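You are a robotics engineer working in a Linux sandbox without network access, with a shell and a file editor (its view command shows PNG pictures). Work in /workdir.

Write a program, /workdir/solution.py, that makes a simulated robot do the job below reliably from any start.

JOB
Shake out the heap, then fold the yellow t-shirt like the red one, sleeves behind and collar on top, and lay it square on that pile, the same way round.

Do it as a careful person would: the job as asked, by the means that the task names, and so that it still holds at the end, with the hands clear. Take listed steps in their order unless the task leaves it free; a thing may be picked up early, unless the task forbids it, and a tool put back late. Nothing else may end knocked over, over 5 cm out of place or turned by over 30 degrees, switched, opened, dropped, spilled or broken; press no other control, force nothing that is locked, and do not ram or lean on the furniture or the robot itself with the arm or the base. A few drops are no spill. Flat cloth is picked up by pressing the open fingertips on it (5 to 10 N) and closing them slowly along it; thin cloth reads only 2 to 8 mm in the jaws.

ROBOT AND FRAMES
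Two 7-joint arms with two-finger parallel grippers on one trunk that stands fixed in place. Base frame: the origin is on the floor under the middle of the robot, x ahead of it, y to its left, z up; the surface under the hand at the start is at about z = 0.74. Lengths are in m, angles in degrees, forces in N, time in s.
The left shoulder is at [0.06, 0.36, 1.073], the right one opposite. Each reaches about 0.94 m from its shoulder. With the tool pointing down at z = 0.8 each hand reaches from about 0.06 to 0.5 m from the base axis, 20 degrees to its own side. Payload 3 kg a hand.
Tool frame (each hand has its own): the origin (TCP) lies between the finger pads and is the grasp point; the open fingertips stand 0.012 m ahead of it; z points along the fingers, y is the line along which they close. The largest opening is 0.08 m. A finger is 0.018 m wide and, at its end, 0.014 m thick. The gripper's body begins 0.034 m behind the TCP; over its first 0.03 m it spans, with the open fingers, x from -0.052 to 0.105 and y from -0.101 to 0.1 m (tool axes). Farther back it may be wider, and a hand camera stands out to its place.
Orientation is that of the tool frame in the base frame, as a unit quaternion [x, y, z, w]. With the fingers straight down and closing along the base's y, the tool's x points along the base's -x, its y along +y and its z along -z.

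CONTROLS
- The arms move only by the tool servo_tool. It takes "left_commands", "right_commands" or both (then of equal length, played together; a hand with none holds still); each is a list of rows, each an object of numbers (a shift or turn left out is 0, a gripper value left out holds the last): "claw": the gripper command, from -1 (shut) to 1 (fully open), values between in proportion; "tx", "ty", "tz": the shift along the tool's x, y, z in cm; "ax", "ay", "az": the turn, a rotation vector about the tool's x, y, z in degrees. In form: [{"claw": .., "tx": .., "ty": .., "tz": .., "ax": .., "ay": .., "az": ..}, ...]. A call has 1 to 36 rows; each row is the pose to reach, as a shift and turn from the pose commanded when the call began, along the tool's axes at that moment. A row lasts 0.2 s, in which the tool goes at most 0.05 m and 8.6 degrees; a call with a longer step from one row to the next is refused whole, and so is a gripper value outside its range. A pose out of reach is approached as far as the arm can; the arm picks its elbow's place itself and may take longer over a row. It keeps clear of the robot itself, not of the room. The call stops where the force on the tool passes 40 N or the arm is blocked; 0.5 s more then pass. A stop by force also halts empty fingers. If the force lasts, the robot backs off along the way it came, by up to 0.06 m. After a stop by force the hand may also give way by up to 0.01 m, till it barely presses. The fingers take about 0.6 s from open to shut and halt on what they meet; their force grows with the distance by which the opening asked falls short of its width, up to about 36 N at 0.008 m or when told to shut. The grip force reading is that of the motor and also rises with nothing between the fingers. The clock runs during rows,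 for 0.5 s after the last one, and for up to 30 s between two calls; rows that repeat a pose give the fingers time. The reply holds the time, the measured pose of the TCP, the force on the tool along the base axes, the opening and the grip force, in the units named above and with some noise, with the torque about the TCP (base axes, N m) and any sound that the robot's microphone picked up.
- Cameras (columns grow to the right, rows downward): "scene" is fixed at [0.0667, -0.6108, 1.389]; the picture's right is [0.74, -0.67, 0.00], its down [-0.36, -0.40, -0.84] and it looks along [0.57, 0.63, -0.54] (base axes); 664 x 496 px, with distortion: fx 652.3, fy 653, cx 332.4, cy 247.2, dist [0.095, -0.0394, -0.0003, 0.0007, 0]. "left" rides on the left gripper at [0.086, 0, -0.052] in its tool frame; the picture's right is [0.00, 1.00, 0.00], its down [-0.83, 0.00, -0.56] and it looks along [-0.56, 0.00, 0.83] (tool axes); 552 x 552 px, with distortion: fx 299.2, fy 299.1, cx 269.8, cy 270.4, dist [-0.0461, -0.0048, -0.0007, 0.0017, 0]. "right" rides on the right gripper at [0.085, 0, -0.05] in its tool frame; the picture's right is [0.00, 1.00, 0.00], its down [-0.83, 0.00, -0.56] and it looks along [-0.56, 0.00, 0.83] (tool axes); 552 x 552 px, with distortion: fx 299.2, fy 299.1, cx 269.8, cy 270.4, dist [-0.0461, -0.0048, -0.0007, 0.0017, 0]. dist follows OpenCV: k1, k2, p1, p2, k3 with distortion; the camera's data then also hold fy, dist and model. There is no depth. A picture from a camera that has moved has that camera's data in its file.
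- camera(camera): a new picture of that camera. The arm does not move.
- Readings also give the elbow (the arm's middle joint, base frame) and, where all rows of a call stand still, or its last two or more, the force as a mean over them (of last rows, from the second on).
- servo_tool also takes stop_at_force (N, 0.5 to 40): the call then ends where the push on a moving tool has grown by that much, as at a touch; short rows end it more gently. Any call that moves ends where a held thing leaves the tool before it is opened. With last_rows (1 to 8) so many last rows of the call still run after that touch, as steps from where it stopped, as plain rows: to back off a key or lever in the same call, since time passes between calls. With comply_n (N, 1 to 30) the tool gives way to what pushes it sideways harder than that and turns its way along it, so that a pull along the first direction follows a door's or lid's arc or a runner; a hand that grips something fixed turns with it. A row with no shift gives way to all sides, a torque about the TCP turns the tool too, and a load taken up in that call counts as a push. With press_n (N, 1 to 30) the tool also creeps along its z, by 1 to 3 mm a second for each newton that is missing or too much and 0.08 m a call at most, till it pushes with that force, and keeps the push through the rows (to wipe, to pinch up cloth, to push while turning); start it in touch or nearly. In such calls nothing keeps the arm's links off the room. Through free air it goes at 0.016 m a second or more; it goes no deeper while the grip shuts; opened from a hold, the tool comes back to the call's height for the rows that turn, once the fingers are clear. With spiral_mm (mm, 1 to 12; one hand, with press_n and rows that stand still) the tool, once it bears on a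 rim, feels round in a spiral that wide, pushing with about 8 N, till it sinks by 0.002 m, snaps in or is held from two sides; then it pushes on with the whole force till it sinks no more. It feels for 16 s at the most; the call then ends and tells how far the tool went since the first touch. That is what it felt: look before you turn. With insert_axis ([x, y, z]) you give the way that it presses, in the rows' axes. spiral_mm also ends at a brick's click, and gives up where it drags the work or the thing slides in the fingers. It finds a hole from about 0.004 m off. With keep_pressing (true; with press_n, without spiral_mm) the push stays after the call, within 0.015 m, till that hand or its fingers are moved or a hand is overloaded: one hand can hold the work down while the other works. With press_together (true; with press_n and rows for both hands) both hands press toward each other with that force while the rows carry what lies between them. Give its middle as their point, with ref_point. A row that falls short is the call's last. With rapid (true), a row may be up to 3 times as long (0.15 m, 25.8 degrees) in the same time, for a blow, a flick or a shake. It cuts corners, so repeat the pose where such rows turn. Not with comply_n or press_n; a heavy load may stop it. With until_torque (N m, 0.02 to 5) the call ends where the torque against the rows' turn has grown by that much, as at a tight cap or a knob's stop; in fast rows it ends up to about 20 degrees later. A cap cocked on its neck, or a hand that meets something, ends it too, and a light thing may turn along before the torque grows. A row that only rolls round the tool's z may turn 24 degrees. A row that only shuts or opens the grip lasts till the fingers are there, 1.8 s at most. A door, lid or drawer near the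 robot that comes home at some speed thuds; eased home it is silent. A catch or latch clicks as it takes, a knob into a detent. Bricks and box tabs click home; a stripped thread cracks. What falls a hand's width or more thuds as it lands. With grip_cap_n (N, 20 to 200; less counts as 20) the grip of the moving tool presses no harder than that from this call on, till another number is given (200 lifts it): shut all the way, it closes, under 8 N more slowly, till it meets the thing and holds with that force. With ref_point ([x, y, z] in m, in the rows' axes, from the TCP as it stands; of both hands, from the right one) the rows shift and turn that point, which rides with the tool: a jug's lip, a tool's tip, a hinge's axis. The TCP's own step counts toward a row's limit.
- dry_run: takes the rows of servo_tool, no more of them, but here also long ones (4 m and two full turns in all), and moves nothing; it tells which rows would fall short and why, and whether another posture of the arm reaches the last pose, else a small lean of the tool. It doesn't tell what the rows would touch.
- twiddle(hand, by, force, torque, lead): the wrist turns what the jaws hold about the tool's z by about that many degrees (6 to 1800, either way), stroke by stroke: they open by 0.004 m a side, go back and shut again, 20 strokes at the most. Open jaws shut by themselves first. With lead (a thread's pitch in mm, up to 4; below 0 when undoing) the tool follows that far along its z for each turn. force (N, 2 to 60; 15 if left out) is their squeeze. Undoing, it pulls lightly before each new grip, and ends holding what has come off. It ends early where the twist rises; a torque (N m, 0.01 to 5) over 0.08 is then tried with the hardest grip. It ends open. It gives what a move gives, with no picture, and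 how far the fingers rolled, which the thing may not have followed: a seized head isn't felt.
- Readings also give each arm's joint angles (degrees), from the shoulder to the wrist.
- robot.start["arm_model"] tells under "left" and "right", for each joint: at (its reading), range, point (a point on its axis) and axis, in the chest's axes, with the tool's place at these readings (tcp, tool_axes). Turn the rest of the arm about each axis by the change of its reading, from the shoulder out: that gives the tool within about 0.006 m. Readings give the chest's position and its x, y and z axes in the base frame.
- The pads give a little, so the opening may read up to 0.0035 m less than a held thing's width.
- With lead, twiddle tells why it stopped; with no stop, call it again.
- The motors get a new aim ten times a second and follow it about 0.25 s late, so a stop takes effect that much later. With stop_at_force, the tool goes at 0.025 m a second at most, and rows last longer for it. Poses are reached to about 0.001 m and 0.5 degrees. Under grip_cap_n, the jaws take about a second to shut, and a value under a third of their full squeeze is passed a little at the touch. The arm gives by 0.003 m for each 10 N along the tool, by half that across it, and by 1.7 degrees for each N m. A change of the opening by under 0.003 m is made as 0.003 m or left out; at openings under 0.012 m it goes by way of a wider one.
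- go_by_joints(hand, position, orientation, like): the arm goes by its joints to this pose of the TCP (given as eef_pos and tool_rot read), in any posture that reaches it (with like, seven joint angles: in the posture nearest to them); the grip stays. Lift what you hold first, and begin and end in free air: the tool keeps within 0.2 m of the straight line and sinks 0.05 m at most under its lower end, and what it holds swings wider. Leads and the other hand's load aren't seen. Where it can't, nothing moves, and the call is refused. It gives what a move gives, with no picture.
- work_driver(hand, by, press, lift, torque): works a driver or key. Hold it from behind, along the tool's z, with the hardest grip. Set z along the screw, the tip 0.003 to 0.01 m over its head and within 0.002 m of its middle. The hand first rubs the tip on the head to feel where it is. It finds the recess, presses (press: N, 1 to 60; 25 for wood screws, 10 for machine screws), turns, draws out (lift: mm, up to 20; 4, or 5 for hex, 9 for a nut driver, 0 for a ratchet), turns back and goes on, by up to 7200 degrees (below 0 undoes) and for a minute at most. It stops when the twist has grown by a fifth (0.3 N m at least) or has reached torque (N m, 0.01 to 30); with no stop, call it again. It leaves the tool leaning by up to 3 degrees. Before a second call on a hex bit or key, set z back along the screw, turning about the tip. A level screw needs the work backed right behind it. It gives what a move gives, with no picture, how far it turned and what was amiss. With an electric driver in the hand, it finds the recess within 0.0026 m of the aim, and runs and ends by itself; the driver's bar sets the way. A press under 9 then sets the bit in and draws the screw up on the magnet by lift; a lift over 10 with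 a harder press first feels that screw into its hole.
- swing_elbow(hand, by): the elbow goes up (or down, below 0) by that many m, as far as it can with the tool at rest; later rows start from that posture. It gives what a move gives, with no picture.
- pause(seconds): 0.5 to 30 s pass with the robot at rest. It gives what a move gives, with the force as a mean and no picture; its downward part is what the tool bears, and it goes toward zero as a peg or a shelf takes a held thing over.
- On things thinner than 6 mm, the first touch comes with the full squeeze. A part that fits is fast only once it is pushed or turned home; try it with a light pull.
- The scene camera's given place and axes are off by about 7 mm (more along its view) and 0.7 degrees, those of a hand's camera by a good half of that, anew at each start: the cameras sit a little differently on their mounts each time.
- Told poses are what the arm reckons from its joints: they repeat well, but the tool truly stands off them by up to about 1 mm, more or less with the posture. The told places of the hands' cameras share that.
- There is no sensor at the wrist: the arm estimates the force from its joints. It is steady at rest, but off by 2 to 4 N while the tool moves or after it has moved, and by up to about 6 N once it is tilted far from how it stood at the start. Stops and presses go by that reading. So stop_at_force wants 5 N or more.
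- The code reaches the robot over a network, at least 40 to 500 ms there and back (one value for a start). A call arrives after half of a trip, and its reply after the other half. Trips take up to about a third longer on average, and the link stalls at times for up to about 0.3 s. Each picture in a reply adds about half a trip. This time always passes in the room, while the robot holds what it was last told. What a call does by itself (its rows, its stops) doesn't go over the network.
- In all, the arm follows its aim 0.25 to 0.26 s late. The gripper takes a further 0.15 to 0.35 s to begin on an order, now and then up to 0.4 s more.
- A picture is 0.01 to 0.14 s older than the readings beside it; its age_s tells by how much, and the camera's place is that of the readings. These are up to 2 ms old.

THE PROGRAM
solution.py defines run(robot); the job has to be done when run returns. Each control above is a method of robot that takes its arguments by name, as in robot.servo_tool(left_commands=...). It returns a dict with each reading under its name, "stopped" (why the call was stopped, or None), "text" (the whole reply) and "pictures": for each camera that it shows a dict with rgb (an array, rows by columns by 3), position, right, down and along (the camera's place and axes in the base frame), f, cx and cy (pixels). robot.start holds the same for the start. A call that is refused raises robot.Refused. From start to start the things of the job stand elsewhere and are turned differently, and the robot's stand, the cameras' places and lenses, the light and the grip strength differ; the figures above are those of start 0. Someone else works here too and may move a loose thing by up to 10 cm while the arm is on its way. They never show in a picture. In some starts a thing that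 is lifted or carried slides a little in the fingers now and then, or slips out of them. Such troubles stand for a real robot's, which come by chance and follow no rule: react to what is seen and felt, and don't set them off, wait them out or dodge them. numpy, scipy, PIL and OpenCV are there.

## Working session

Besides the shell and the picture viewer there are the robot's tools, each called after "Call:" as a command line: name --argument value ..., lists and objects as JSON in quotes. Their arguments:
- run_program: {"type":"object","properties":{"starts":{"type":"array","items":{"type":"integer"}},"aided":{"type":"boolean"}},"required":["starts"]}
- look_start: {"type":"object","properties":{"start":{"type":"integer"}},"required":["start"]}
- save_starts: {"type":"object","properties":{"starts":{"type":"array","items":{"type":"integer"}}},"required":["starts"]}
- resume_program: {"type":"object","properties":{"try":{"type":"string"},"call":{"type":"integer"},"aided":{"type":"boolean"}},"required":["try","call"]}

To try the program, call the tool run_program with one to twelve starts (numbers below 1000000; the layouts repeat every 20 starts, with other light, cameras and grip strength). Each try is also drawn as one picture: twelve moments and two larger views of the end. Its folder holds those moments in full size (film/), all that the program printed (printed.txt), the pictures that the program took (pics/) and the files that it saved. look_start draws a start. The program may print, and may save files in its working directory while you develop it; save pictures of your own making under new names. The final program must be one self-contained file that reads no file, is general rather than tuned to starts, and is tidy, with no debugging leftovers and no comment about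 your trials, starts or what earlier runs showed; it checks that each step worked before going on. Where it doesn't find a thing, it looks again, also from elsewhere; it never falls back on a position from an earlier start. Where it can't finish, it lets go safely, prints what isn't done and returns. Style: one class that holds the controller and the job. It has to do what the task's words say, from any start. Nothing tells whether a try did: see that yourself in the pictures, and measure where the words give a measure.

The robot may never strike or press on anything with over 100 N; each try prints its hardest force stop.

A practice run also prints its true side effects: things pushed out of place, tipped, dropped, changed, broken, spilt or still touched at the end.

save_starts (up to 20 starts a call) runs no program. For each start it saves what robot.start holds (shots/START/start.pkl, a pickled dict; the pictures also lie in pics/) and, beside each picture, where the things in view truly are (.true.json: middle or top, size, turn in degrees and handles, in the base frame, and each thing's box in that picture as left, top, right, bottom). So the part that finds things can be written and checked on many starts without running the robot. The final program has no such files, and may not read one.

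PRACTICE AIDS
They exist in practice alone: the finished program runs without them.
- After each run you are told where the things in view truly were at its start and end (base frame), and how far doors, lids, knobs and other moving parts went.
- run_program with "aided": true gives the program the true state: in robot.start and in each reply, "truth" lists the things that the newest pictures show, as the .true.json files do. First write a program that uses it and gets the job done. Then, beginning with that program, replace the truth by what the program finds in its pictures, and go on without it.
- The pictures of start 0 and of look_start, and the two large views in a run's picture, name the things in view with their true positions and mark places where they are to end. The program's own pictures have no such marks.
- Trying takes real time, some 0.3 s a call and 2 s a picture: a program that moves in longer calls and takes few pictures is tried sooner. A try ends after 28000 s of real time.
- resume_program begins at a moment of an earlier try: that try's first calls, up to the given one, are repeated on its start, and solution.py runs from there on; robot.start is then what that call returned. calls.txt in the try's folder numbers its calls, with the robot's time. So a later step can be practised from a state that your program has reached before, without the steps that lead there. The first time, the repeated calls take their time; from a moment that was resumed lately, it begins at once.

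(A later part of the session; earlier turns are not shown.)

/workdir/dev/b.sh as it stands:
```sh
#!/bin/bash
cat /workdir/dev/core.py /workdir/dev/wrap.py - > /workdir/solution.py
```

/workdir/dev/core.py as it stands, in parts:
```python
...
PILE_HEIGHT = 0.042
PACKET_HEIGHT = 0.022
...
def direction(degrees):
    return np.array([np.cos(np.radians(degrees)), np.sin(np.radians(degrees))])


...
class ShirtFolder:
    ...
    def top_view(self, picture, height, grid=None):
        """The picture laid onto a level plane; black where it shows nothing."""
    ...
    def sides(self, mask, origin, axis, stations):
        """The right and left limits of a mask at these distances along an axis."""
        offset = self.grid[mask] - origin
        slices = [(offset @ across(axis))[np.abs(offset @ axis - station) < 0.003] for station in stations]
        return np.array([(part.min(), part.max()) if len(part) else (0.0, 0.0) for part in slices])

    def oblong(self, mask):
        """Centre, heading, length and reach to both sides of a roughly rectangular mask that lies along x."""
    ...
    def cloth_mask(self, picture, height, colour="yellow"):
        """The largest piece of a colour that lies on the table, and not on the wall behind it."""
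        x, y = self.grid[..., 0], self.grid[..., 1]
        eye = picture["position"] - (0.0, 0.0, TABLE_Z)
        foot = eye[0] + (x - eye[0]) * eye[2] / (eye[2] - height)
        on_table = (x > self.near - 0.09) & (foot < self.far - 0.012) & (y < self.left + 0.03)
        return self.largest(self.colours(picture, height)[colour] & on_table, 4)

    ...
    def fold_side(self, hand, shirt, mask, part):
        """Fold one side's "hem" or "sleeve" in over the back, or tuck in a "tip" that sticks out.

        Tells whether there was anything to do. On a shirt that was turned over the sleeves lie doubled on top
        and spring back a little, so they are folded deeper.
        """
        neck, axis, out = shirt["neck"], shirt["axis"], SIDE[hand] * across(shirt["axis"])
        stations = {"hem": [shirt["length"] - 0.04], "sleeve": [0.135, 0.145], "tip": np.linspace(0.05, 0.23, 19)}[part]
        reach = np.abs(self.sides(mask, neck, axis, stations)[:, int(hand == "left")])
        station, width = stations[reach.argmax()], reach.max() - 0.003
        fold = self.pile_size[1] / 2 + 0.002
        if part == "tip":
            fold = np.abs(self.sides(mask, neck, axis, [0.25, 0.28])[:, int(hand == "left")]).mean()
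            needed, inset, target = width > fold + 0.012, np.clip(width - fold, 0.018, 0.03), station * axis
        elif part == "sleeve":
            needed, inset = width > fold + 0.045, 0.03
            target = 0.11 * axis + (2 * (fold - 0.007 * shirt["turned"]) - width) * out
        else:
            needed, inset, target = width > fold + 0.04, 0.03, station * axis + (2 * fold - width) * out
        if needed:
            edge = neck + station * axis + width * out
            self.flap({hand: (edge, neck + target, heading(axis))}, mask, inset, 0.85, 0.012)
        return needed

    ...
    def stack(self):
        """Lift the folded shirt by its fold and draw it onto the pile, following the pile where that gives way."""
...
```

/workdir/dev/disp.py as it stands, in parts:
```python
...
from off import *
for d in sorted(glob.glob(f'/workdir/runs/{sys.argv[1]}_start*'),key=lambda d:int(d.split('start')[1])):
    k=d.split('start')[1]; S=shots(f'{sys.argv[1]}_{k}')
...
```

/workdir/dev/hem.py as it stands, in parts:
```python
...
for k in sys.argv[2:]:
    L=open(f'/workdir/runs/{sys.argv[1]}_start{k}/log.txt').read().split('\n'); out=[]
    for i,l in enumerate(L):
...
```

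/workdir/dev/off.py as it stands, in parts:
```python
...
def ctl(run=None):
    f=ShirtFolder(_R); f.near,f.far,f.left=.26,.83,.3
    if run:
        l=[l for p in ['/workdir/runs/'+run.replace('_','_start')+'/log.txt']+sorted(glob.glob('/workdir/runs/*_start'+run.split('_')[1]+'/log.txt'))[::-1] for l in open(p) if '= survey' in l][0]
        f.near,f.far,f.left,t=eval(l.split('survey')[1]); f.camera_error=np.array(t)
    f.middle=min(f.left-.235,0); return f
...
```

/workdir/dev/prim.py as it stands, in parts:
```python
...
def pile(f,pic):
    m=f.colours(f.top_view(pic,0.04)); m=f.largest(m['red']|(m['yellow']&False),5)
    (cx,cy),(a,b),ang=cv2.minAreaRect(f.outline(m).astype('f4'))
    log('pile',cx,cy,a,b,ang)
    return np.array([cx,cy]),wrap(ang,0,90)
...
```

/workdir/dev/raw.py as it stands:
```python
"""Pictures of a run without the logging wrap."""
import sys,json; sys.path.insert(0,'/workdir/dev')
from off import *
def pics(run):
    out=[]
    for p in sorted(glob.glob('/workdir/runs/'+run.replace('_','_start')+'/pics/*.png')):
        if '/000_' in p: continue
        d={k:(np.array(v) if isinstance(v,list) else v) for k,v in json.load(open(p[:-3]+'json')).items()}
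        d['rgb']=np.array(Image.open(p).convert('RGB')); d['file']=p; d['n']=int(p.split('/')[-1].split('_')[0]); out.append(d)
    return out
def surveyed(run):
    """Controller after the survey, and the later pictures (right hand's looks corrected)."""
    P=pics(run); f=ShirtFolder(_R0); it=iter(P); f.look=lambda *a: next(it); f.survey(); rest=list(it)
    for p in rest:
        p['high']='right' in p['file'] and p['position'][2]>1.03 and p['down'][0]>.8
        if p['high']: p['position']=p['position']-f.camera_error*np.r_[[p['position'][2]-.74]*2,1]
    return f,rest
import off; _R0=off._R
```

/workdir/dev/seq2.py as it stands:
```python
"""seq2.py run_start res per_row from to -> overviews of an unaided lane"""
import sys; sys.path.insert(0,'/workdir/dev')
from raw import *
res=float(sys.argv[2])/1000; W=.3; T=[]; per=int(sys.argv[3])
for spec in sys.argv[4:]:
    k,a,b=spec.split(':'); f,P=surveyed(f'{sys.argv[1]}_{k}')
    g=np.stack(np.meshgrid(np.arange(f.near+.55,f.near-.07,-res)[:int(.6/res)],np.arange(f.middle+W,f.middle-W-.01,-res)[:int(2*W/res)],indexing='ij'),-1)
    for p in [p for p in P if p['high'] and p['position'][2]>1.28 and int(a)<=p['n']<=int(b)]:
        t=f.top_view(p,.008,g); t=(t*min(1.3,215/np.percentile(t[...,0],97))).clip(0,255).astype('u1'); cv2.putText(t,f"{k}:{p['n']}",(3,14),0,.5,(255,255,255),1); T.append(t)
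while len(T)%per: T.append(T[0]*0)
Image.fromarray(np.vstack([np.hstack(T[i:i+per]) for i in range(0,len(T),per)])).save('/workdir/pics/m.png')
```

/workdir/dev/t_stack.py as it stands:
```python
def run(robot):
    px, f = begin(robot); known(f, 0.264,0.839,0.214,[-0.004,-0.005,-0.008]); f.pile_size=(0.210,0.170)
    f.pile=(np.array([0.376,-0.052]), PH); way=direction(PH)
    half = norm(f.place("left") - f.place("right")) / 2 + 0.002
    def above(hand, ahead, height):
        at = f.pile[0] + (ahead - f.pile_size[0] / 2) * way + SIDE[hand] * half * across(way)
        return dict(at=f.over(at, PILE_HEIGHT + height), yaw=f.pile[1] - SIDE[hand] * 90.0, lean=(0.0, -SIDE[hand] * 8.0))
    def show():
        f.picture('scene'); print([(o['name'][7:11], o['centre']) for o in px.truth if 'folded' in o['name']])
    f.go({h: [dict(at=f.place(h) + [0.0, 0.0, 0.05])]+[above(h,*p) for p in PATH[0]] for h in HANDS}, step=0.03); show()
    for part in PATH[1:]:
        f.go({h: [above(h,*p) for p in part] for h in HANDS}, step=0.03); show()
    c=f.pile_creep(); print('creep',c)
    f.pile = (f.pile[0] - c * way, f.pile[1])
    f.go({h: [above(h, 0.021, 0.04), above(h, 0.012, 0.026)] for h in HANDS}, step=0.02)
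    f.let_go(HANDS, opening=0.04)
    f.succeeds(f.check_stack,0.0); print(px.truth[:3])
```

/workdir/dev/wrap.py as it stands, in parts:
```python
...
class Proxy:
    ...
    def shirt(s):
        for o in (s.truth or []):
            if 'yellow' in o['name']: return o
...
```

View /workdir/pics/m.png

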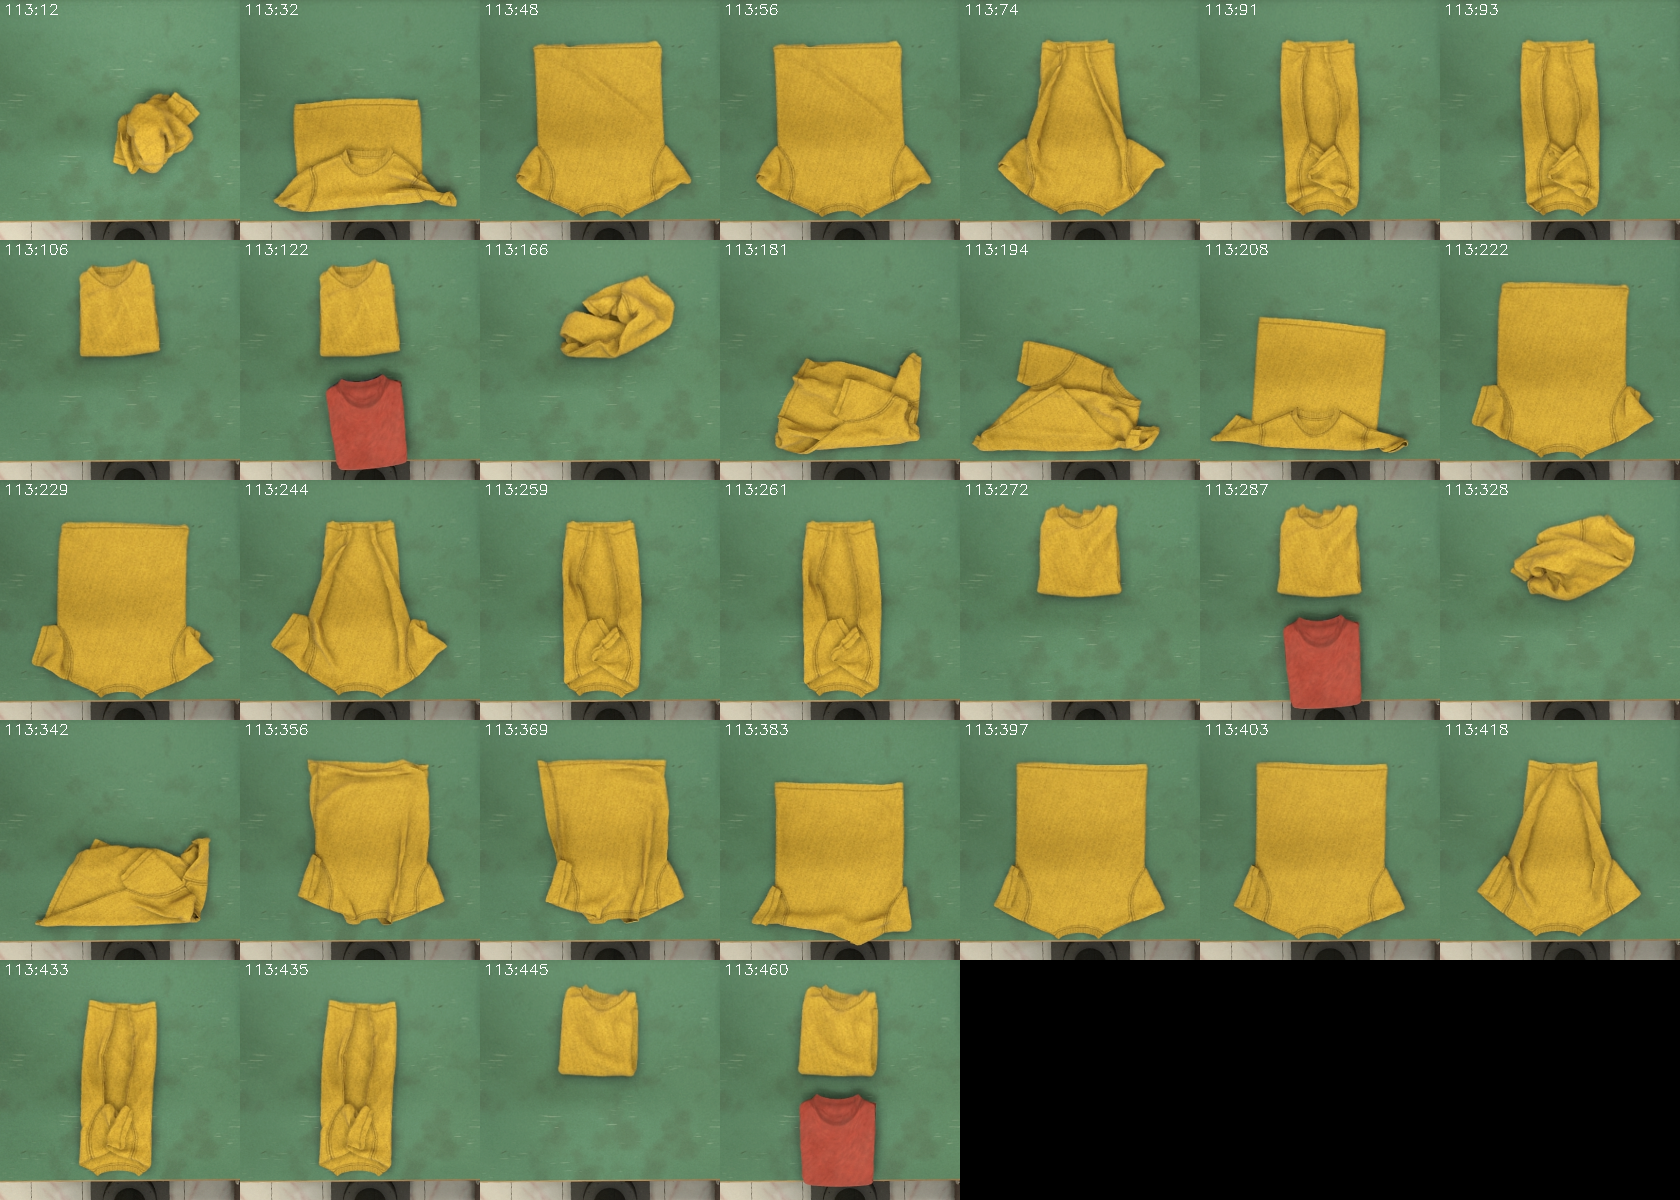

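```bash
cd /workdir; cat > dev/chk2.py <<'E'
"""chk2.py run -> packet before and after stacking in unaided lanes; montage of the after pictures"""
import sys; sys.path.insert(0,'/workdir/dev')
from raw import *
T=[]; E=[]
def tile(f,p,c,label,h=.06):
    g=np.stack(np.meshgrid(c[0]+np.linspace(.16,-.16,320),c[1]+np.linspace(.14,-.14,280),indexing='ij'),-1)
    t=f.top_view(p,h,g).clip(0,255).astype('u1'); cv2.putText(t,label,(5,20),0,.6,(255,255,255),2); return t
for d in sorted(glob.glob(f'/workdir/runs/{sys.argv[1]}_start*'),key=lambda d:int(d.split('start')[1])):
    k=d.split('start')[1]; f,P=surveyed(f'{sys.argv[1]}_{k}')
    try: pile=f.oblong(f.cloth_mask(P[0],PILE_HEIGHT,'red'))
    except RuntimeError: continue
    f.pile_size=(pile['length'],float(np.median(pile['limits'].sum(1)))); w=f.pile_size[1]
    def desc(s):
        ex=s['limits']-w/2
        return 'len %.0f wid+ %.0f max %.0f bump %.0f ptp %.0f'%tuple(1000*np.array([s['length'],np.median(ex.sum(1)),ex.sum(1).max(),(ex.max(0)-np.median(ex,axis=0)).max(),np.ptp(ex.sum(1))]))
    for i in range(2,len(P)-1):
        if 'left' in P[i-1]['file'] and 'right' in P[i]['file'] and P[i]['n']-P[i-1]['n']==1 and not P[i]['high']:
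            b=[p for p in P[:i] if p['high']][-1]; a=P[i+1]
            s0=f.oblong(f.cloth_mask(b,PACKET_HEIGHT)); s1=f.oblong(f.cloth_mask(a,.06))
            print(k,a['n'],'pile %.0fx%.0f'%(f.pile_size[0]*1000,w*1000),'| before',desc(s0),'| after',desc(s1)); T.append(tile(f,a,s1['centre'],f"{k}:{a['n']}"))
    try:
        s=f.oblong(f.cloth_mask(P[-1],.06)); print(k,'   end',desc(s)); E.append(tile(f,P[-1],s['centre'],k))
    except RuntimeError: pass
for L,nm in ((T,'m'),(E,'e')):
    while len(L)%5: L.append(L[0]*0)
    Image.fromarray(np.vstack([np.hstack(L[i:i+5]) for i in range(0,len(L),5)])).save(f'/workdir/pics/{nm}.png')
E
python dev/chk2.py 042
```

```text
112 169 pile 208x168 | before len 224 wid+ 16 max 26 bump 7 ptp 28 | after len 217 wid+ 24 max 26 bump 4 ptp 12
112    end len 220 wid+ 23 max 27 bump 4 ptp 12
113 138 pile 209x171 | before len 232 wid+ 12 max 24 bump 6 ptp 22 | after len 245 wid+ 20 max 23 bump 3 ptp 8
113 301 pile 209x171 | before len 224 wid+ 24 max 30 bump 6 ptp 18 | after len 225 wid+ 29 max 32 bump 3 ptp 6
113 474 pile 209x171 | before len 219 wid+ 18 max 20 bump 3 ptp 10 | after len 216 wid+ 17 max 17 bump 2 ptp 4
113    end len 218 wid+ 21 max 25 bump 4 ptp 7
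114 149 pile 213x174 | before len 232 wid+ 8 max 18 bump 5 ptp 14 | after len 237 wid+ 19 max 23 bump 2 ptp 8
114    end len 228 wid+ 19 max 23 bump 3 ptp 6
115 172 pile 209x168 | before len 230 wid+ 16 max 24 bump 9 ptp 30 | after len 222 wid+ 20 max 26 bump 3 ptp 8
115    end len 224 wid+ 22 max 28 bump 5 ptp 10
116 170 pile 209x170 | before len 225 wid+ 8 max 17 bump 6 ptp 16 | after len 223 wid+ 14 max 16 bump 3 ptp 7
116    end len 222 wid+ 14 max 18 bump 5 ptp 8
117    end len 219 wid+ 10 max 26 bump 15 ptp 42
118 171 pile 212x173 | before len 224 wid+ 14 max 22 bump 4 ptp 20 | after len 219 wid+ 19 max 21 bump 1 ptp 6
118    end len 219 wid+ 18 max 20 bump 2 ptp 4
119 172 pile 208x170 | before len 220 wid+ 7 max 11 bump 4 ptp 12 | after len 210 wid+ 9 max 13 bump 2 ptp 6
119    end len 212 wid+ 12 max 16 bump 3 ptp 6
120 136 pile 210x169 | before len 228 wid+ 17 max 23 bump 4 ptp 20 | after len 220 wid+ 23 max 27 bump 2 ptp 8
120    end len 223 wid+ 23 max 28 bump 2 ptp 8
121 258 pile 211x171 | before len 222 wid+ 20 max 30 bump 6 ptp 18 | after len 215 wid+ 21 max 27 bump 4 ptp 8
121    end len 216 wid+ 23 max 29 bump 3 ptp 7
122 136 pile 212x171 | before len 216 wid+ 10 max 20 bump 5 ptp 20 | after len 218 wid+ 18 max 24 bump 3 ptp 14
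122    end len 217 wid+ 21 max 25 bump 2 ptp 13
123 139 pile 211x172 | before len 230 wid+ 18 max 20 bump 2 ptp 8 | after len 223 wid+ 25 max 29 bump 3 ptp 8
123    end len 223 wid+ 24 max 30 bump 3 ptp 10
```

View /workdir/pics/m.png

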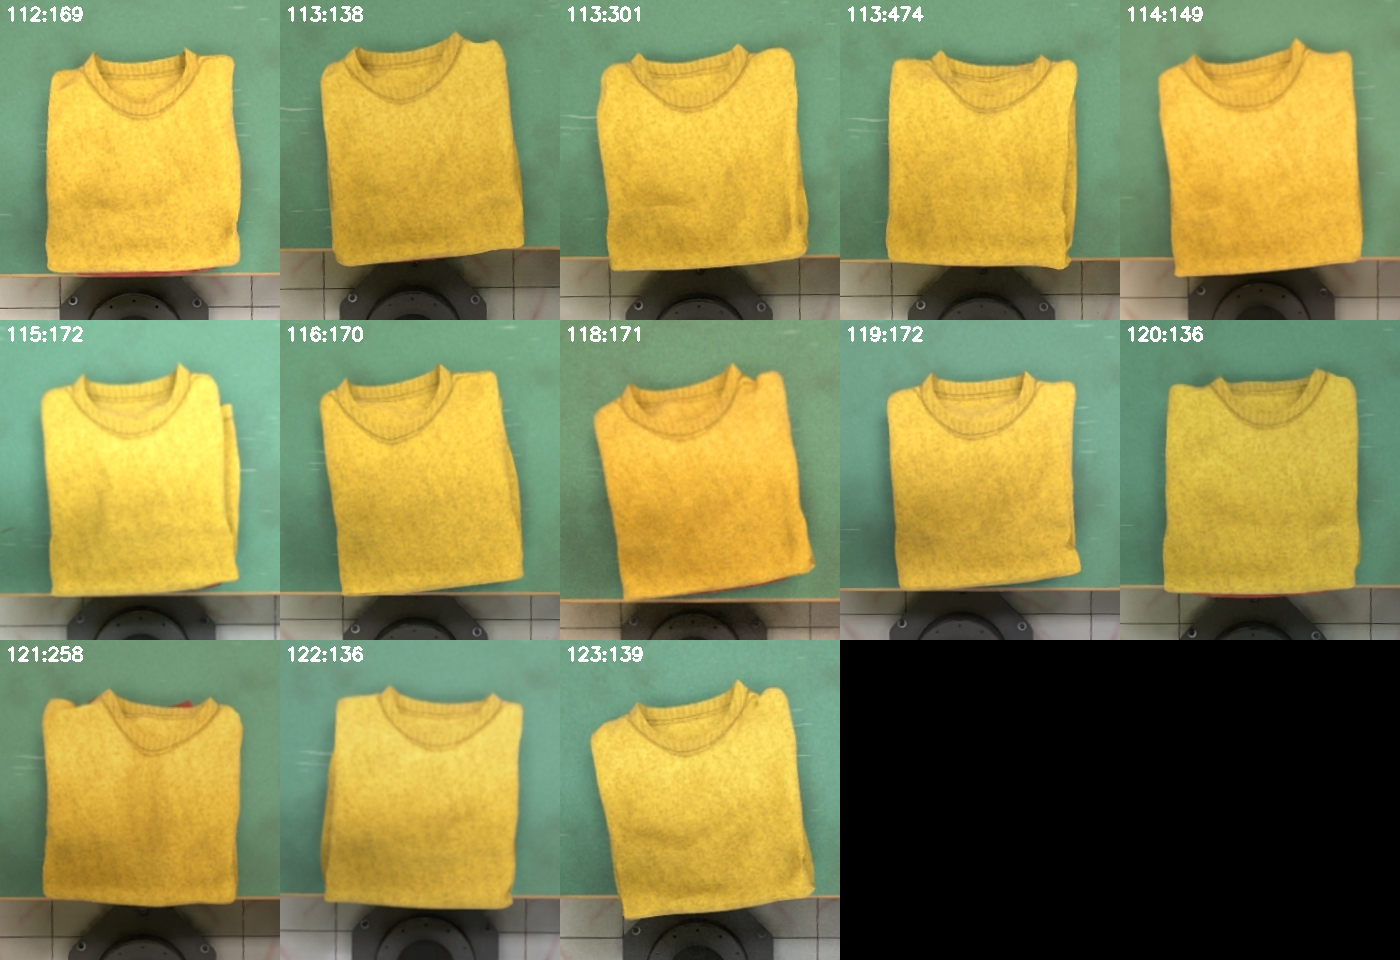

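```bash
cd /workdir; cat > dev/prof.py <<'E'
"""prof.py run... -> widths along the strip, the packet and the stacked packet"""
import sys; sys.path.insert(0,'/workdir/dev')
from raw import *
def prof(f,p,h,n):
    m=f.cloth_mask(p,h); s=f.oblong(m); L=s['length']
    return L,np.diff(f.sides(m,s['centre'],direction(s['heading']),np.linspace(-L/2+(.04 if n>6 else .015),L/2-(.02 if n>6 else .035),n)),axis=1)[:,0]*1000
for run in sys.argv[1:]:
  R={0:[],1:[]}
  for d in sorted(glob.glob(f'/workdir/runs/{run}_start*'),key=lambda d:int(d.split('start')[1])):
    k=d.split('start')[1]; f,P=surveyed(f'{run}_{k}'); t=int(int(k)%20 not in (0,1,2,3,4,6,9,13,14,17))
    for i in range(2,len(P)-1):
        if 'left' in P[i-1]['file'] and 'right' in P[i]['file'] and P[i]['n']-P[i-1]['n']==1 and not P[i]['high']:
            O=[p for p in P[:i] if p['high'] and p['position'][2]>1.28]
            a,b,c=prof(f,O[-3],.012,9),prof(f,O[-1],.018,5),prof(f,P[i+1],.06,5)
            row=np.r_[a[0]*1000,a[1],b[0]*1000,b[1],c[0]*1000,c[1]]; R[t].append(row)
            fm=lambda r:' '.join(('| L%.0f' if j in (0,10,16) else '%.0f')%v for j,v in enumerate(r))
            print(k,t,fm(row))
  for t in R:
    if R[t]: print('mean',run,t,fm(np.mean(R[t],0))); print('  sd',run,t,fm(np.std(R[t],0)))
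E
python dev/prof.py 037 042
```

```text
100 0 | L440 172 174 176 180 184 184 186 182 180 | L244 190 190 186 180 150 | L233 184 190 188 182 174
101 0 | L437 178 182 178 176 180 180 174 168 158 | L225 180 180 178 174 174 | L213 182 184 182 184 184
102 0 | L440 192 188 184 186 186 184 178 170 158 | L223 190 190 188 190 192 | L220 182 186 188 194 194
103 0 | L432 172 178 178 178 176 178 180 172 162 | L219 190 188 184 174 168 | L215 191 188 186 186 182
104 0 | L436 192 190 182 182 182 180 180 170 156 | L227 188 188 188 182 184 | L214 183 185 189 190 193
105 1 | L439 178 178 174 170 172 170 168 158 146 | L234 180 182 178 168 166 | L222 178 184 184 180 176
106 0 | L435 182 184 184 186 186 188 184 178 174 | L216 192 192 187 177 175 | L218 186 194 190 182 184
107 1 | L443 172 176 172 174 174 172 168 168 162 | L235 188 190 184 178 168 | L224 182 186 184 180 182
108 1 | L439 182 183 185 183 183 179 177 171 162 | L228 189 190 182 180 170 | L215 192 190 184 185 185
109 0 | L437 194 190 180 180 182 180 178 172 160 | L225 191 193 193 186 183 | L221 188 190 191 191 189
110 1 | L440 176 170 174 174 174 174 172 168 158 | L227 184 180 176 164 162 | L220 182 180 176 173 171
111 1 | L439 184 180 176 178 176 174 172 172 164 | L226 190 186 178 178 178 | L231 177 182 180 182 188
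mean 037 0 | L437 183 184 180 181 182 182 180 173 164 | L226 189 189 186 181 175 | L219 185 188 188 187 186
  sd 037 0 | L3 9 6 3 4 3 3 4 5 9 | L8 4 4 4 6 13 | L6 3 3 3 4 6
mean 037 1 | L440 179 177 176 176 176 174 171 167 159 | L230 186 186 180 174 169 | L223 182 184 181 180 180
  sd 037 1 | L2 4 4 4 4 4 3 3 5 7 | L4 4 4 3 6 5 | L5 5 4 3 4 6
112 1 | L436 172 176 176 174 174 172 170 162 150 | L226 198 192 188 176 166 | L217 192 192 192 186 182
113 0 | L439 178 182 184 188 190 192 190 184 180 | L234 195 193 187 183 172 | L245 10 193 193 187 185
113 0 | L435 186 188 192 194 194 190 190 184 170 | L227 204 198 196 188 180 | L225 199 201 198 201 195
113 0 | L436 178 178 176 178 180 184 182 176 170 | L220 188 192 188 186 180 | L216 180 186 188 186 184
114 0 | L434 188 186 186 188 192 188 186 178 168 | L233 192 192 186 182 188 | L237 185 193 189 195 195
115 1 | L442 172 178 176 174 172 170 168 162 154 | L230 190 190 188 180 162 | L222 184 186 190 192 176
116 1 | L434 174 170 172 172 172 172 176 172 158 | L228 187 187 183 175 173 | L223 183 185 187 182 180
118 1 | L437 187 182 189 191 189 185 181 175 159 | L227 199 193 189 181 185 | L219 194 191 191 191 193
119 1 | L435 178 174 174 176 176 170 168 162 154 | L224 182 180 176 168 174 | L210 182 178 178 178 184
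120 0 | L435 182 184 186 190 192 192 190 180 166 | L230 196 194 186 178 172 | L220 190 194 192 190 188
121 0 | L438 191 187 183 187 187 183 179 169 163 | L223 201 199 193 187 187 | L215 194 192 192 194 198
122 0 | L439 178 178 180 184 184 184 184 178 168 | L217 193 193 185 178 175 | L218 185 195 191 187 183
123 0 | L438 190 194 190 190 190 190 192 186 172 | L231 192 194 188 192 186 | L223 193 197 195 201 201
mean 042 0 | L437 184 185 185 187 189 188 187 179 170 | L227 195 194 189 184 180 | L225 167 194 192 193 191
  sd 042 0 | L2 5 5 5 4 4 3 4 5 5 | L6 5 3 4 5 6 | L10 60 4 3 6 6
mean 042 1 | L437 177 176 177 177 177 174 173 167 155 | L227 191 188 185 176 172 | L218 187 187 188 186 183
  sd 042 1 | L3 5 4 6 7 6 5 5 6 3 | L2 6 5 5 4 8 | L4 5 5 5 5 6
```

```bash
cd /workdir; python dev/seq2.py 042 2.5 7 121:0:9999
```

```text
(no output)
```

View /workdir/pics/m.png

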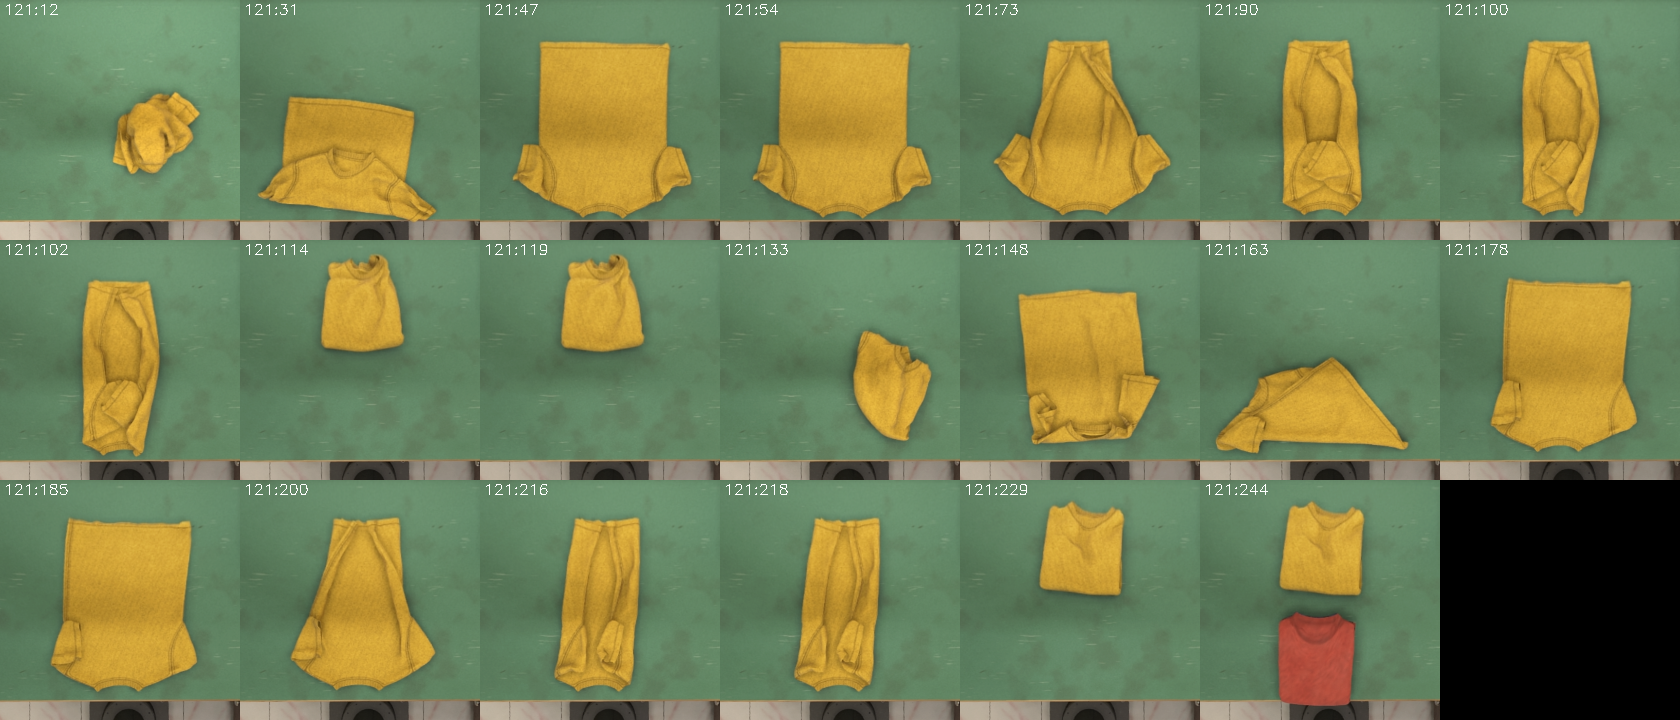

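```bash
cd /workdir; cat > dev/tip.py <<'E'
"""tip.py run... -> strips in which a tip tuck changed something"""
import sys; sys.path.insert(0,'/workdir/dev')
from raw import *
T=[]
for run in sys.argv[1:]:
  for d in sorted(glob.glob(f'/workdir/runs/{run}_start*'),key=lambda d:int(d.split('start')[1])):
    k=d.split('start')[1]
    if run<'035':
        f=ctl(f'{run}_{k}') if 0 else ctl(); l=[l for l in open(d+'/log.txt') if '= survey' in l][0]; f.near,f.far,f.left,t=eval(l.split('survey')[1]); f.middle=min(f.left-.235,0)
        P=pics(f'{run}_{k}')[2:]
        for p in P: p['high']='right' in p['file'] and p['down'][0]>.8; p['position']=p['position']-np.r_[t[:2],0]*.56
    else: f,P=surveyed(f'{run}_{k}')
    O=[p for p in P if p['high'] and p['position'][2]>1.28]; S=[]
    for p in O:
        m=f.cloth_mask(p,.012)
        try: s=f.oblong(m)
        except RuntimeError: S.append(None); continue
        S.append((s,m) if .39<s['length']<.47 and np.median(s['limits'].sum(1))<.215 and s['limits'].sum(1).max()<.26 else None)
    g=np.stack(np.meshgrid(np.arange(f.near+.5,f.near-.05,-.002)[:265],np.arange(f.middle+.15,f.middle-.16,-.002)[:150],indexing='ij'),-1)
    for i in range(len(O)-1):
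        if S[i] and S[i+1] and (S[i][1]^S[i+1][1]).sum()>60:
            for j in (i,i+1):
                s=S[j][0]; e=s['limits']; bump=(e.max(0)-np.median(e,axis=0)).max()
                t=f.top_view(O[j],.008,g).clip(0,255).astype('u1'); cv2.putText(t,f"{k}:{O[j]['n']} b{bump*1000:.0f}",(3,14),0,.5,(255,255,255),1); T.append(t)
print(len(T)//2)
while len(T)%10: T.append(T[0]*0)
Image.fromarray(np.vstack([np.hstack(T[i:i+10]) for i in range(0,len(T),10)])).save('/workdir/pics/m.png')
E
python dev/tip.py 026 027 029 037 042
```

```text
51
```

View /workdir/pics/m.png

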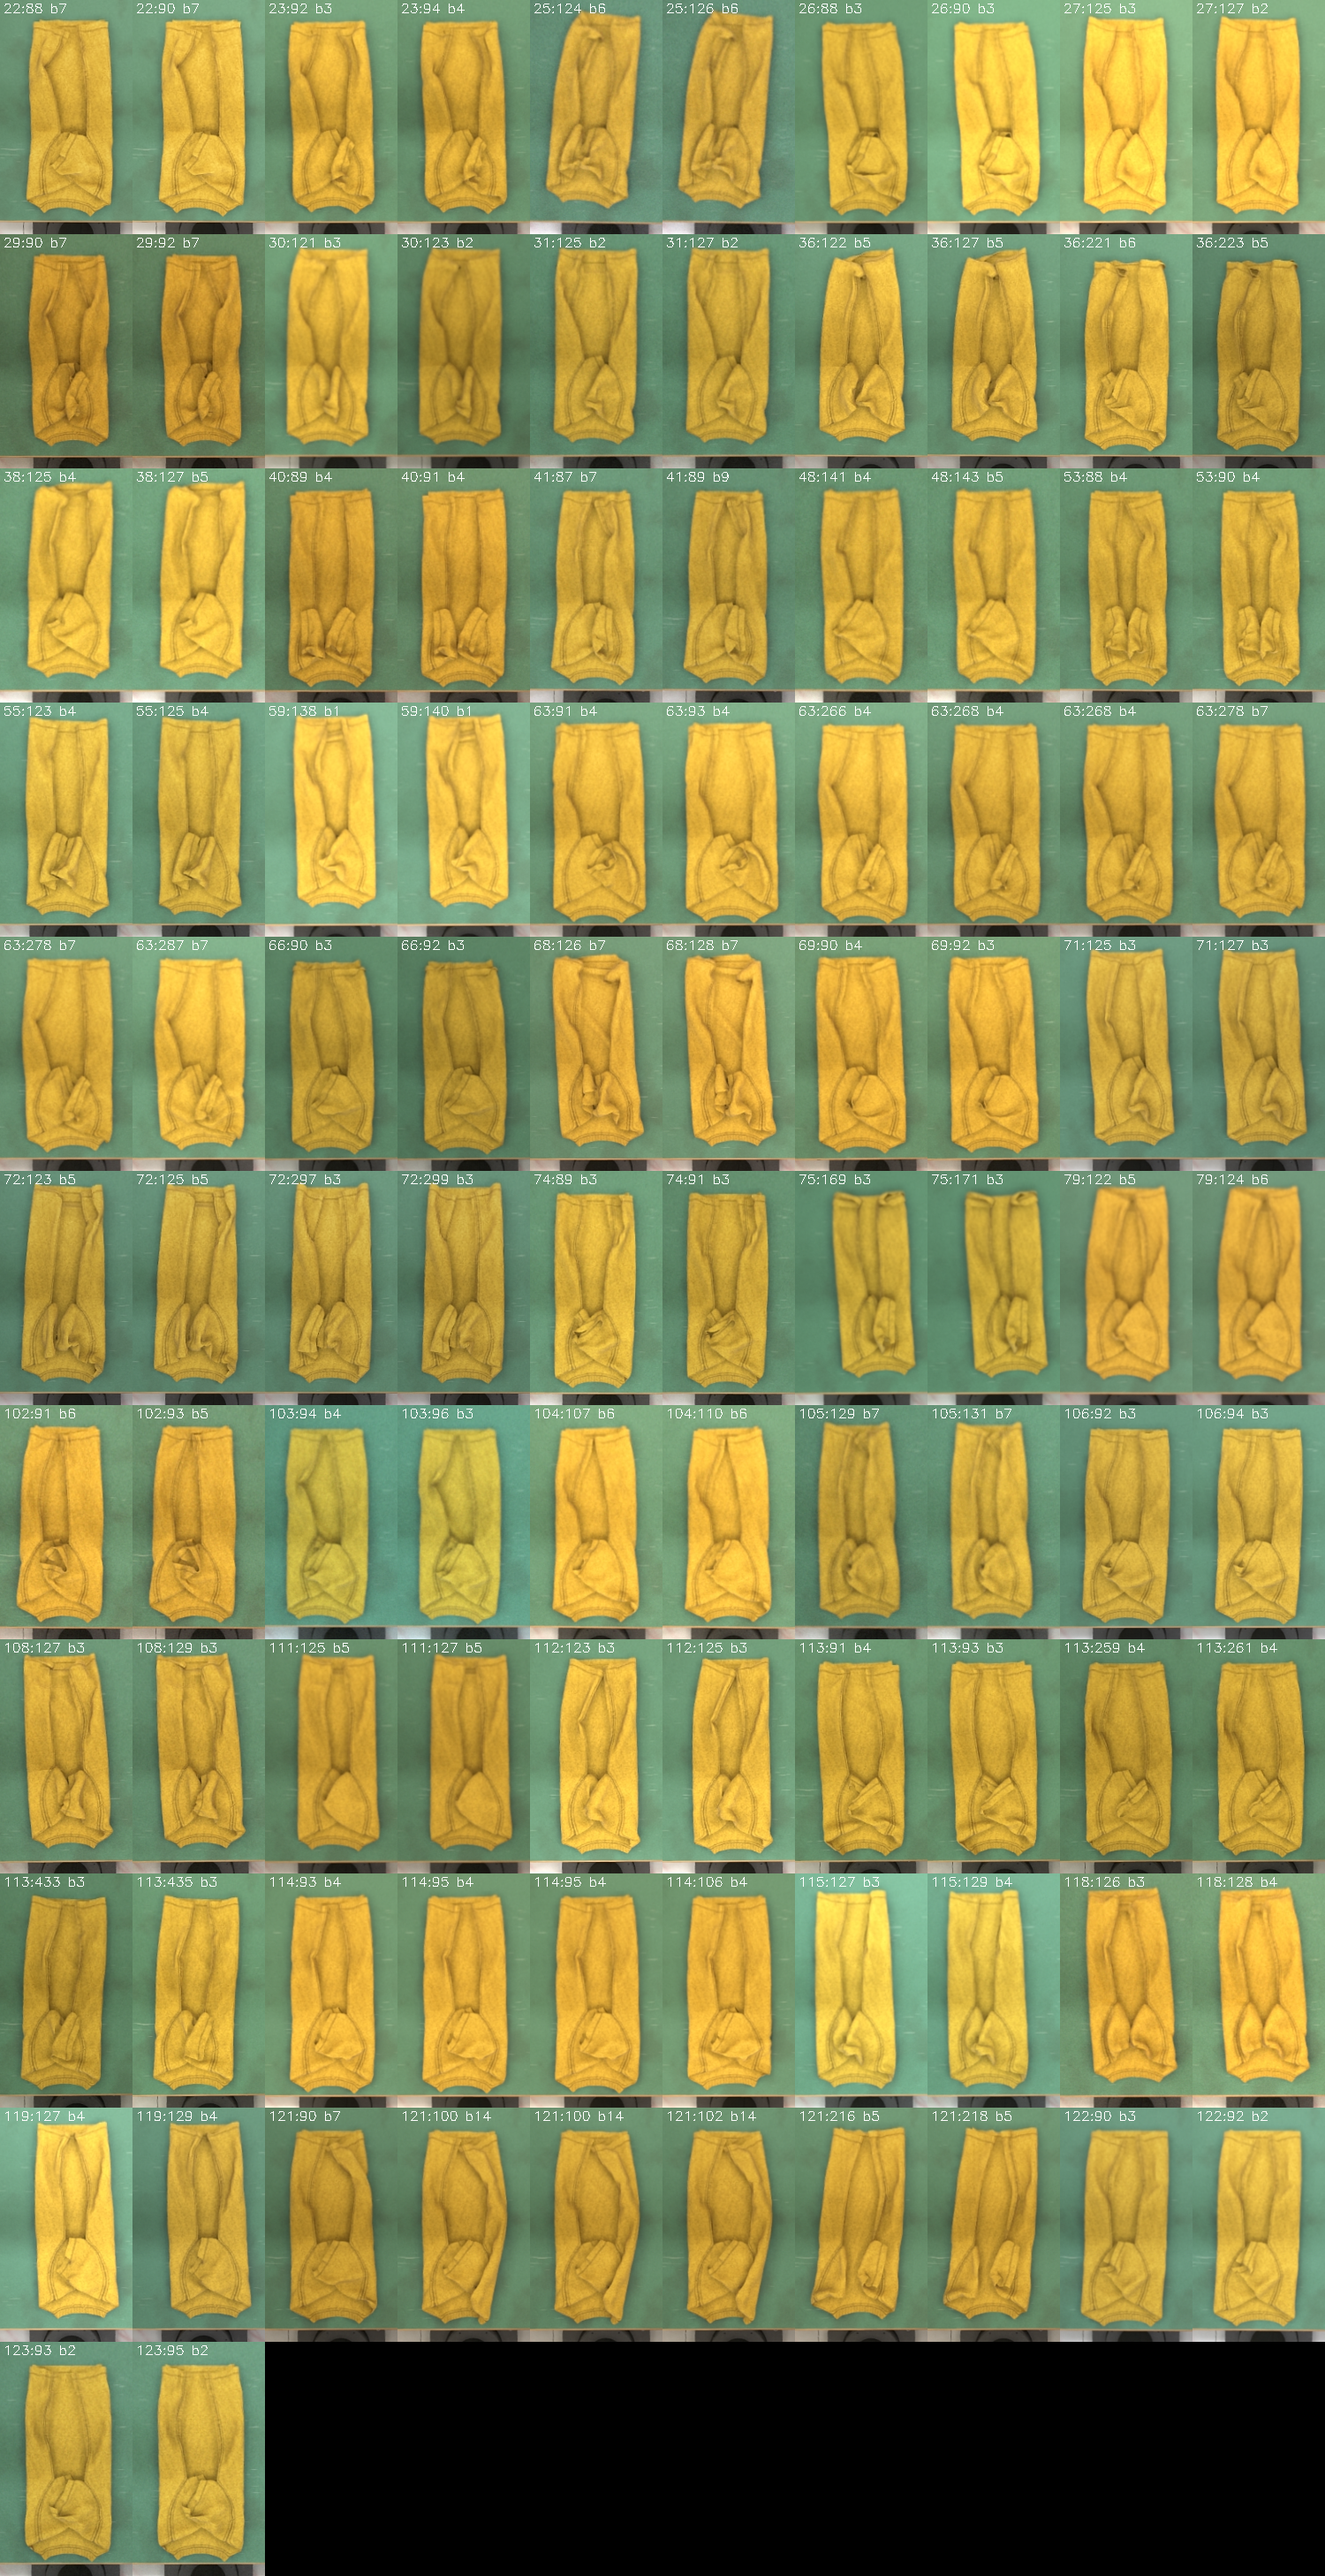

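```bash
cd /workdir; python - <<'E'
p='/workdir/dev/core.py'; s=open(p).read()
def rep(a,b):
    global s
    assert s.count(a)==1,a
    s=s.replace(a,b)
rep('''        fold = self.pile_size[1] / 2 + 0.002
''','''        fold = self.pile_size[1] / 2 + 0.001
''')
rep('''            needed, inset, target = width > fold + 0.012, np.clip(width - fold, 0.018, 0.03), station * axis''',
    '''            needed, inset, target = width > fold + 0.02, min(width - fold, 0.03), station * axis''')
rep('''(2 * (fold - 0.007 * shirt["turned"]) - width) * out''','''(2 * (fold - (0.008 if shirt["turned"] else 0.003)) - width) * out''')
rep('''        Tells whether there was anything to do. On a shirt that was turned over the sleeves lie doubled on top
        and spring back a little, so they are folded deeper.
''','''        Tells whether there was anything to do. Sleeves spring back a little and so are folded deeper, the more
        on a shirt that was turned over, where they lie doubled on top.
''')
open(p,'w').write(s)
E
(echo "PH=10.0; PATH=[[(0.27,0.06),(0.21,0.088),(0.13,0.088),(0.045,0.05)]]"; cat dev/t_stack.py) | dev/b.sh
```

```text
(no output)
```

Call:
resume_program --try "037_start108" --call 132 --aided true

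```text
start 108: the program ran to its end; ended at 292 s after 8 calls; force stops 0; side effects: tee pile was pushed out of place; picture: runs/043_start108/film.png
truly, at the start (base frame, m): yellow t-shirt middle [0.474, -0.199, 0.772], its own corners (two of the hem, then the upper outer ends) [[0.553, -0.194, 0.741], [0.481, -0.204, 0.741], [0.425, -0.101, 0.741], [0.529, -0.276, 0.741]], the middle of its top edge [0.39, -0.177, 0.745], 20% lying open; folded red t-shirt middle [0.414, -0.604, 0.771], turned -79.0 degrees; folded blue t-shirt middle [0.425, -0.592, 0.75], turned -82.0 degrees; green washing tub middle [0.722, -0.561, 0.782], turned -89.0 degrees
truly, at the end (base frame, m): yellow t-shirt middle [0.363, -0.054, 0.795], its own corners (two of the hem, then the upper outer ends) [[0.434, -0.023, 0.789], [0.428, -0.061, 0.79], [0.404, -0.084, 0.798], [0.388, -0.06, 0.786]], the middle of its top edge [0.473, -0.026, 0.783], 28% lying open; folded red t-shirt middle [0.367, -0.053, 0.771], turned -82.0 degrees; folded blue t-shirt middle [0.384, -0.043, 0.75], turned -81.0 degrees
[('red ', [0.367, -0.053, 0.771]), ('blue', [0.384, -0.043, 0.75])]
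creep 0.003877075408399093
[{'name': 'yellow t-shirt', 'centre': [0.363, -0.054, 0.795], 'corners': [[0.253, 0.026, 0.79], [0.289, -0.167, 0.791], [0.479, -0.125, 0.804], [0.449, 0.057, 0.8]], 'top_z': 0.821, 'own_corners': [[0.434, -0.023, 0.789], [0.428, -0.061, 0.79], [0.404, -0.084, 0.798], [0.388, -0.06, 0.786]], 'lies_open': 0.28, 'neck': [0.473, -0.026, 0.783]}, {'name': 'folded red t-shirt', 'centre': [0.367, -0.053, 0.771], 'size': [0.189, 0.229, 0.021], 'yaw': -82.0, 'tilt': 0, 'foot_top_z': [0.761, 0.782]}, {'name': 'folded blue t-shirt', 'centre': [0.384, -0.043, 0.75], 'size': [0.189, 0.229, 0.021], 'yaw': -81.0, 'tilt': 0, 'foot_top_z': [0.738, 0.762]}]
```

```bash
cd /workdir; cat runs/043_start108/log.txt | cut -c1-200; ls runs/042_start115/pics | wc -l; cat runs/042_start115/calls.txt | awk '{if (NR>1) printf "%s:%.1f%s ", $1, $2-p, substr($4,1,1); p=$2}'; head -c 600 runs/042_start115/printed.txt
```

```text
1  t=282.7 r=39 L[0.306,0.006,0.83] F[0.4,0.1,-0.3] g8.4 j34,7 R[0.328,-0.132,0.829] F[-0.2,-0.5,0.5] g7.6 j-58,-74 
2 CAM 1 scene show 0.25 top 0.838 [[0.464, -0.02, 0.789], [0.458, -0.056, 0.791], [0.434, -0.08, 0.798], [0.419, -0.056, 0.786]] [0.493, -0.025, 0.766]
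3 CAM 2 left pile_creep 0.25 top 0.838 [[0.464, -0.02, 0.789], [0.458, -0.056, 0.791], [0.434, -0.08, 0.798], [0.419, -0.056, 0.786]] [0.493, -0.025, 0.766]
4 CAM 3 right pile_creep 0.25 top 0.838 [[0.464, -0.02, 0.789], [0.458, -0.056, 0.791], [0.434, -0.08, 0.798], [0.419, -0.056, 0.786]] [0.493, -0.025, 0.766]
  = pile_creep  0.004
5  t=286.1 r=79 L[0.268,-0.0,0.808] F[1.7,-0.2,2.3] g8.4 j41,4 R[0.294,-0.138,0.808] F[0.9,0.5,2.0] g7.8 j-35,-40 
6 let_go t=288.9 r=100 L[0.268,0.0,0.928] F[-0.5,-0.2,-1.2] g40.3 j36,19 R[0.294,-0.139,0.928] F[-1.3,0.3,-0.1] g39.8 j-91,-42 
7 look/check_stack t=291.9 r=104 L[0.379,0.42,1.099] F[-0.6,1.1,0.2] g80.1 j1,-7 R[0.372,-0.052,1.1] F[0.0,0.6,0.9] g79.8 j-92,-2 
8 CAM 4 right look/check_stack 0.28 top 0.821 [[0.434, -0.023, 0.789], [0.428, -0.061, 0.79], [0.404, -0.084, 0.798], [0.388, -0.06, 0.786]] [0.473, -0.026, 0.783]
  = check_shape  {centre=[0.373,-0.05] heading=13.137 length=0.219 limits=97,94,94,91,93,92,92,91|95,95,94,92,92,93,91,93}
  = neckline  0.147
  = check_stack  None
86
2:0.2c 3:3.1s 4:0.3c 5:1.8s 6:0.3c 7:2.5s 8:0.3c 9:1.7s 10:0.3c 11:2.7s 12:0.2c 13:2.2s 14:1.9g 15:4.3g 16:2.2s 17:0.2c 18:1.4s 19:3.9s 20:3.1s 21:6.2s 22:1.8s 23:3.4s 24:4.2s 25:3.5s 26:0.2c 27:2.4s 28:2.7g 29:1.8s 30:0.2c 31:1.4s 32:3.9s 33:2.5s 34:1.3s 35:1.8s 36:4.0s 37:2.6s 38:3.0s 39:0.3c 40:2.3s 41:0.2c 42:2.9s 43:2.6s 44:0.3c 45:1.4s 46:3.9s 47:3.1s 48:2.1s 49:2.5s 50:4.9s 51:3.4s 52:3.8s 53:0.2c 54:2.9s 55:2.5s 56:0.3c 57:1.3s 58:4.0s 59:3.3s 60:1.4s 61:1.8s 62:3.9s 63:2.6s 64:3.8s 65:0.2c 66:2.0s 67:0.3c 68:2.1s 69:4.0g 70:2.2s 71:0.2c 72:2.6s 73:0.3c 74:1.5s 75:3.9s 76:2.2s 77:2.5s 78:3.4s 79:0.3c 80:1.3s 81:4.0s 82:2.1s 83:2.6s 84:2.1s 85:0.2c 86:2.5s 87:0.3c 88:1.3s 89:4.0s 90:3.1s 91:2.6s 92:2.4s 93:0.3c 94:1.3s 95:4.0s 96:3.1s 97:2.6s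 98:1.8s 99:0.3c 100:1.6s 101:0.2c 102:2.3s 103:4.8g 104:2.4s 105:0.2c 106:1.4s 107:3.9s 108:3.8s 109:2.7s 110:3.3s 111:0.3c 112:2.3s 113:3.8g 114:2.1s 115:0.3c 116:2.3s 117:0.3c 118:1.9s 119:8.0s 120:6.8s 121:1.8s 122:2.2s 123:0.3c 124:1.7s 125:0.3c 126:2.3s 127:4.3g 128:1.8s 129:0.2c 130:1.4s 131:4.0s 132:3.8s 133:0.3c 134:0.4c 135:1.7s 136:2.7s 137:3.6s 138:0.2c 139:2.2s 140:3.9g 141:2.3s 142:0.2c 143:2.4s 144:0.2c 145:2.2s 146:8.0s 147:5.1s 148:2.4s 149:2.9s 150:0.3c 151:2.5s 152:0.2c 153:2.0s 154:3.0s 155:2.3s 156:2.2s 157:0.2c 158:2.3s 159:0.3c 160:2.0s Done: the yellow t-shirt lies folded on the pile.
```

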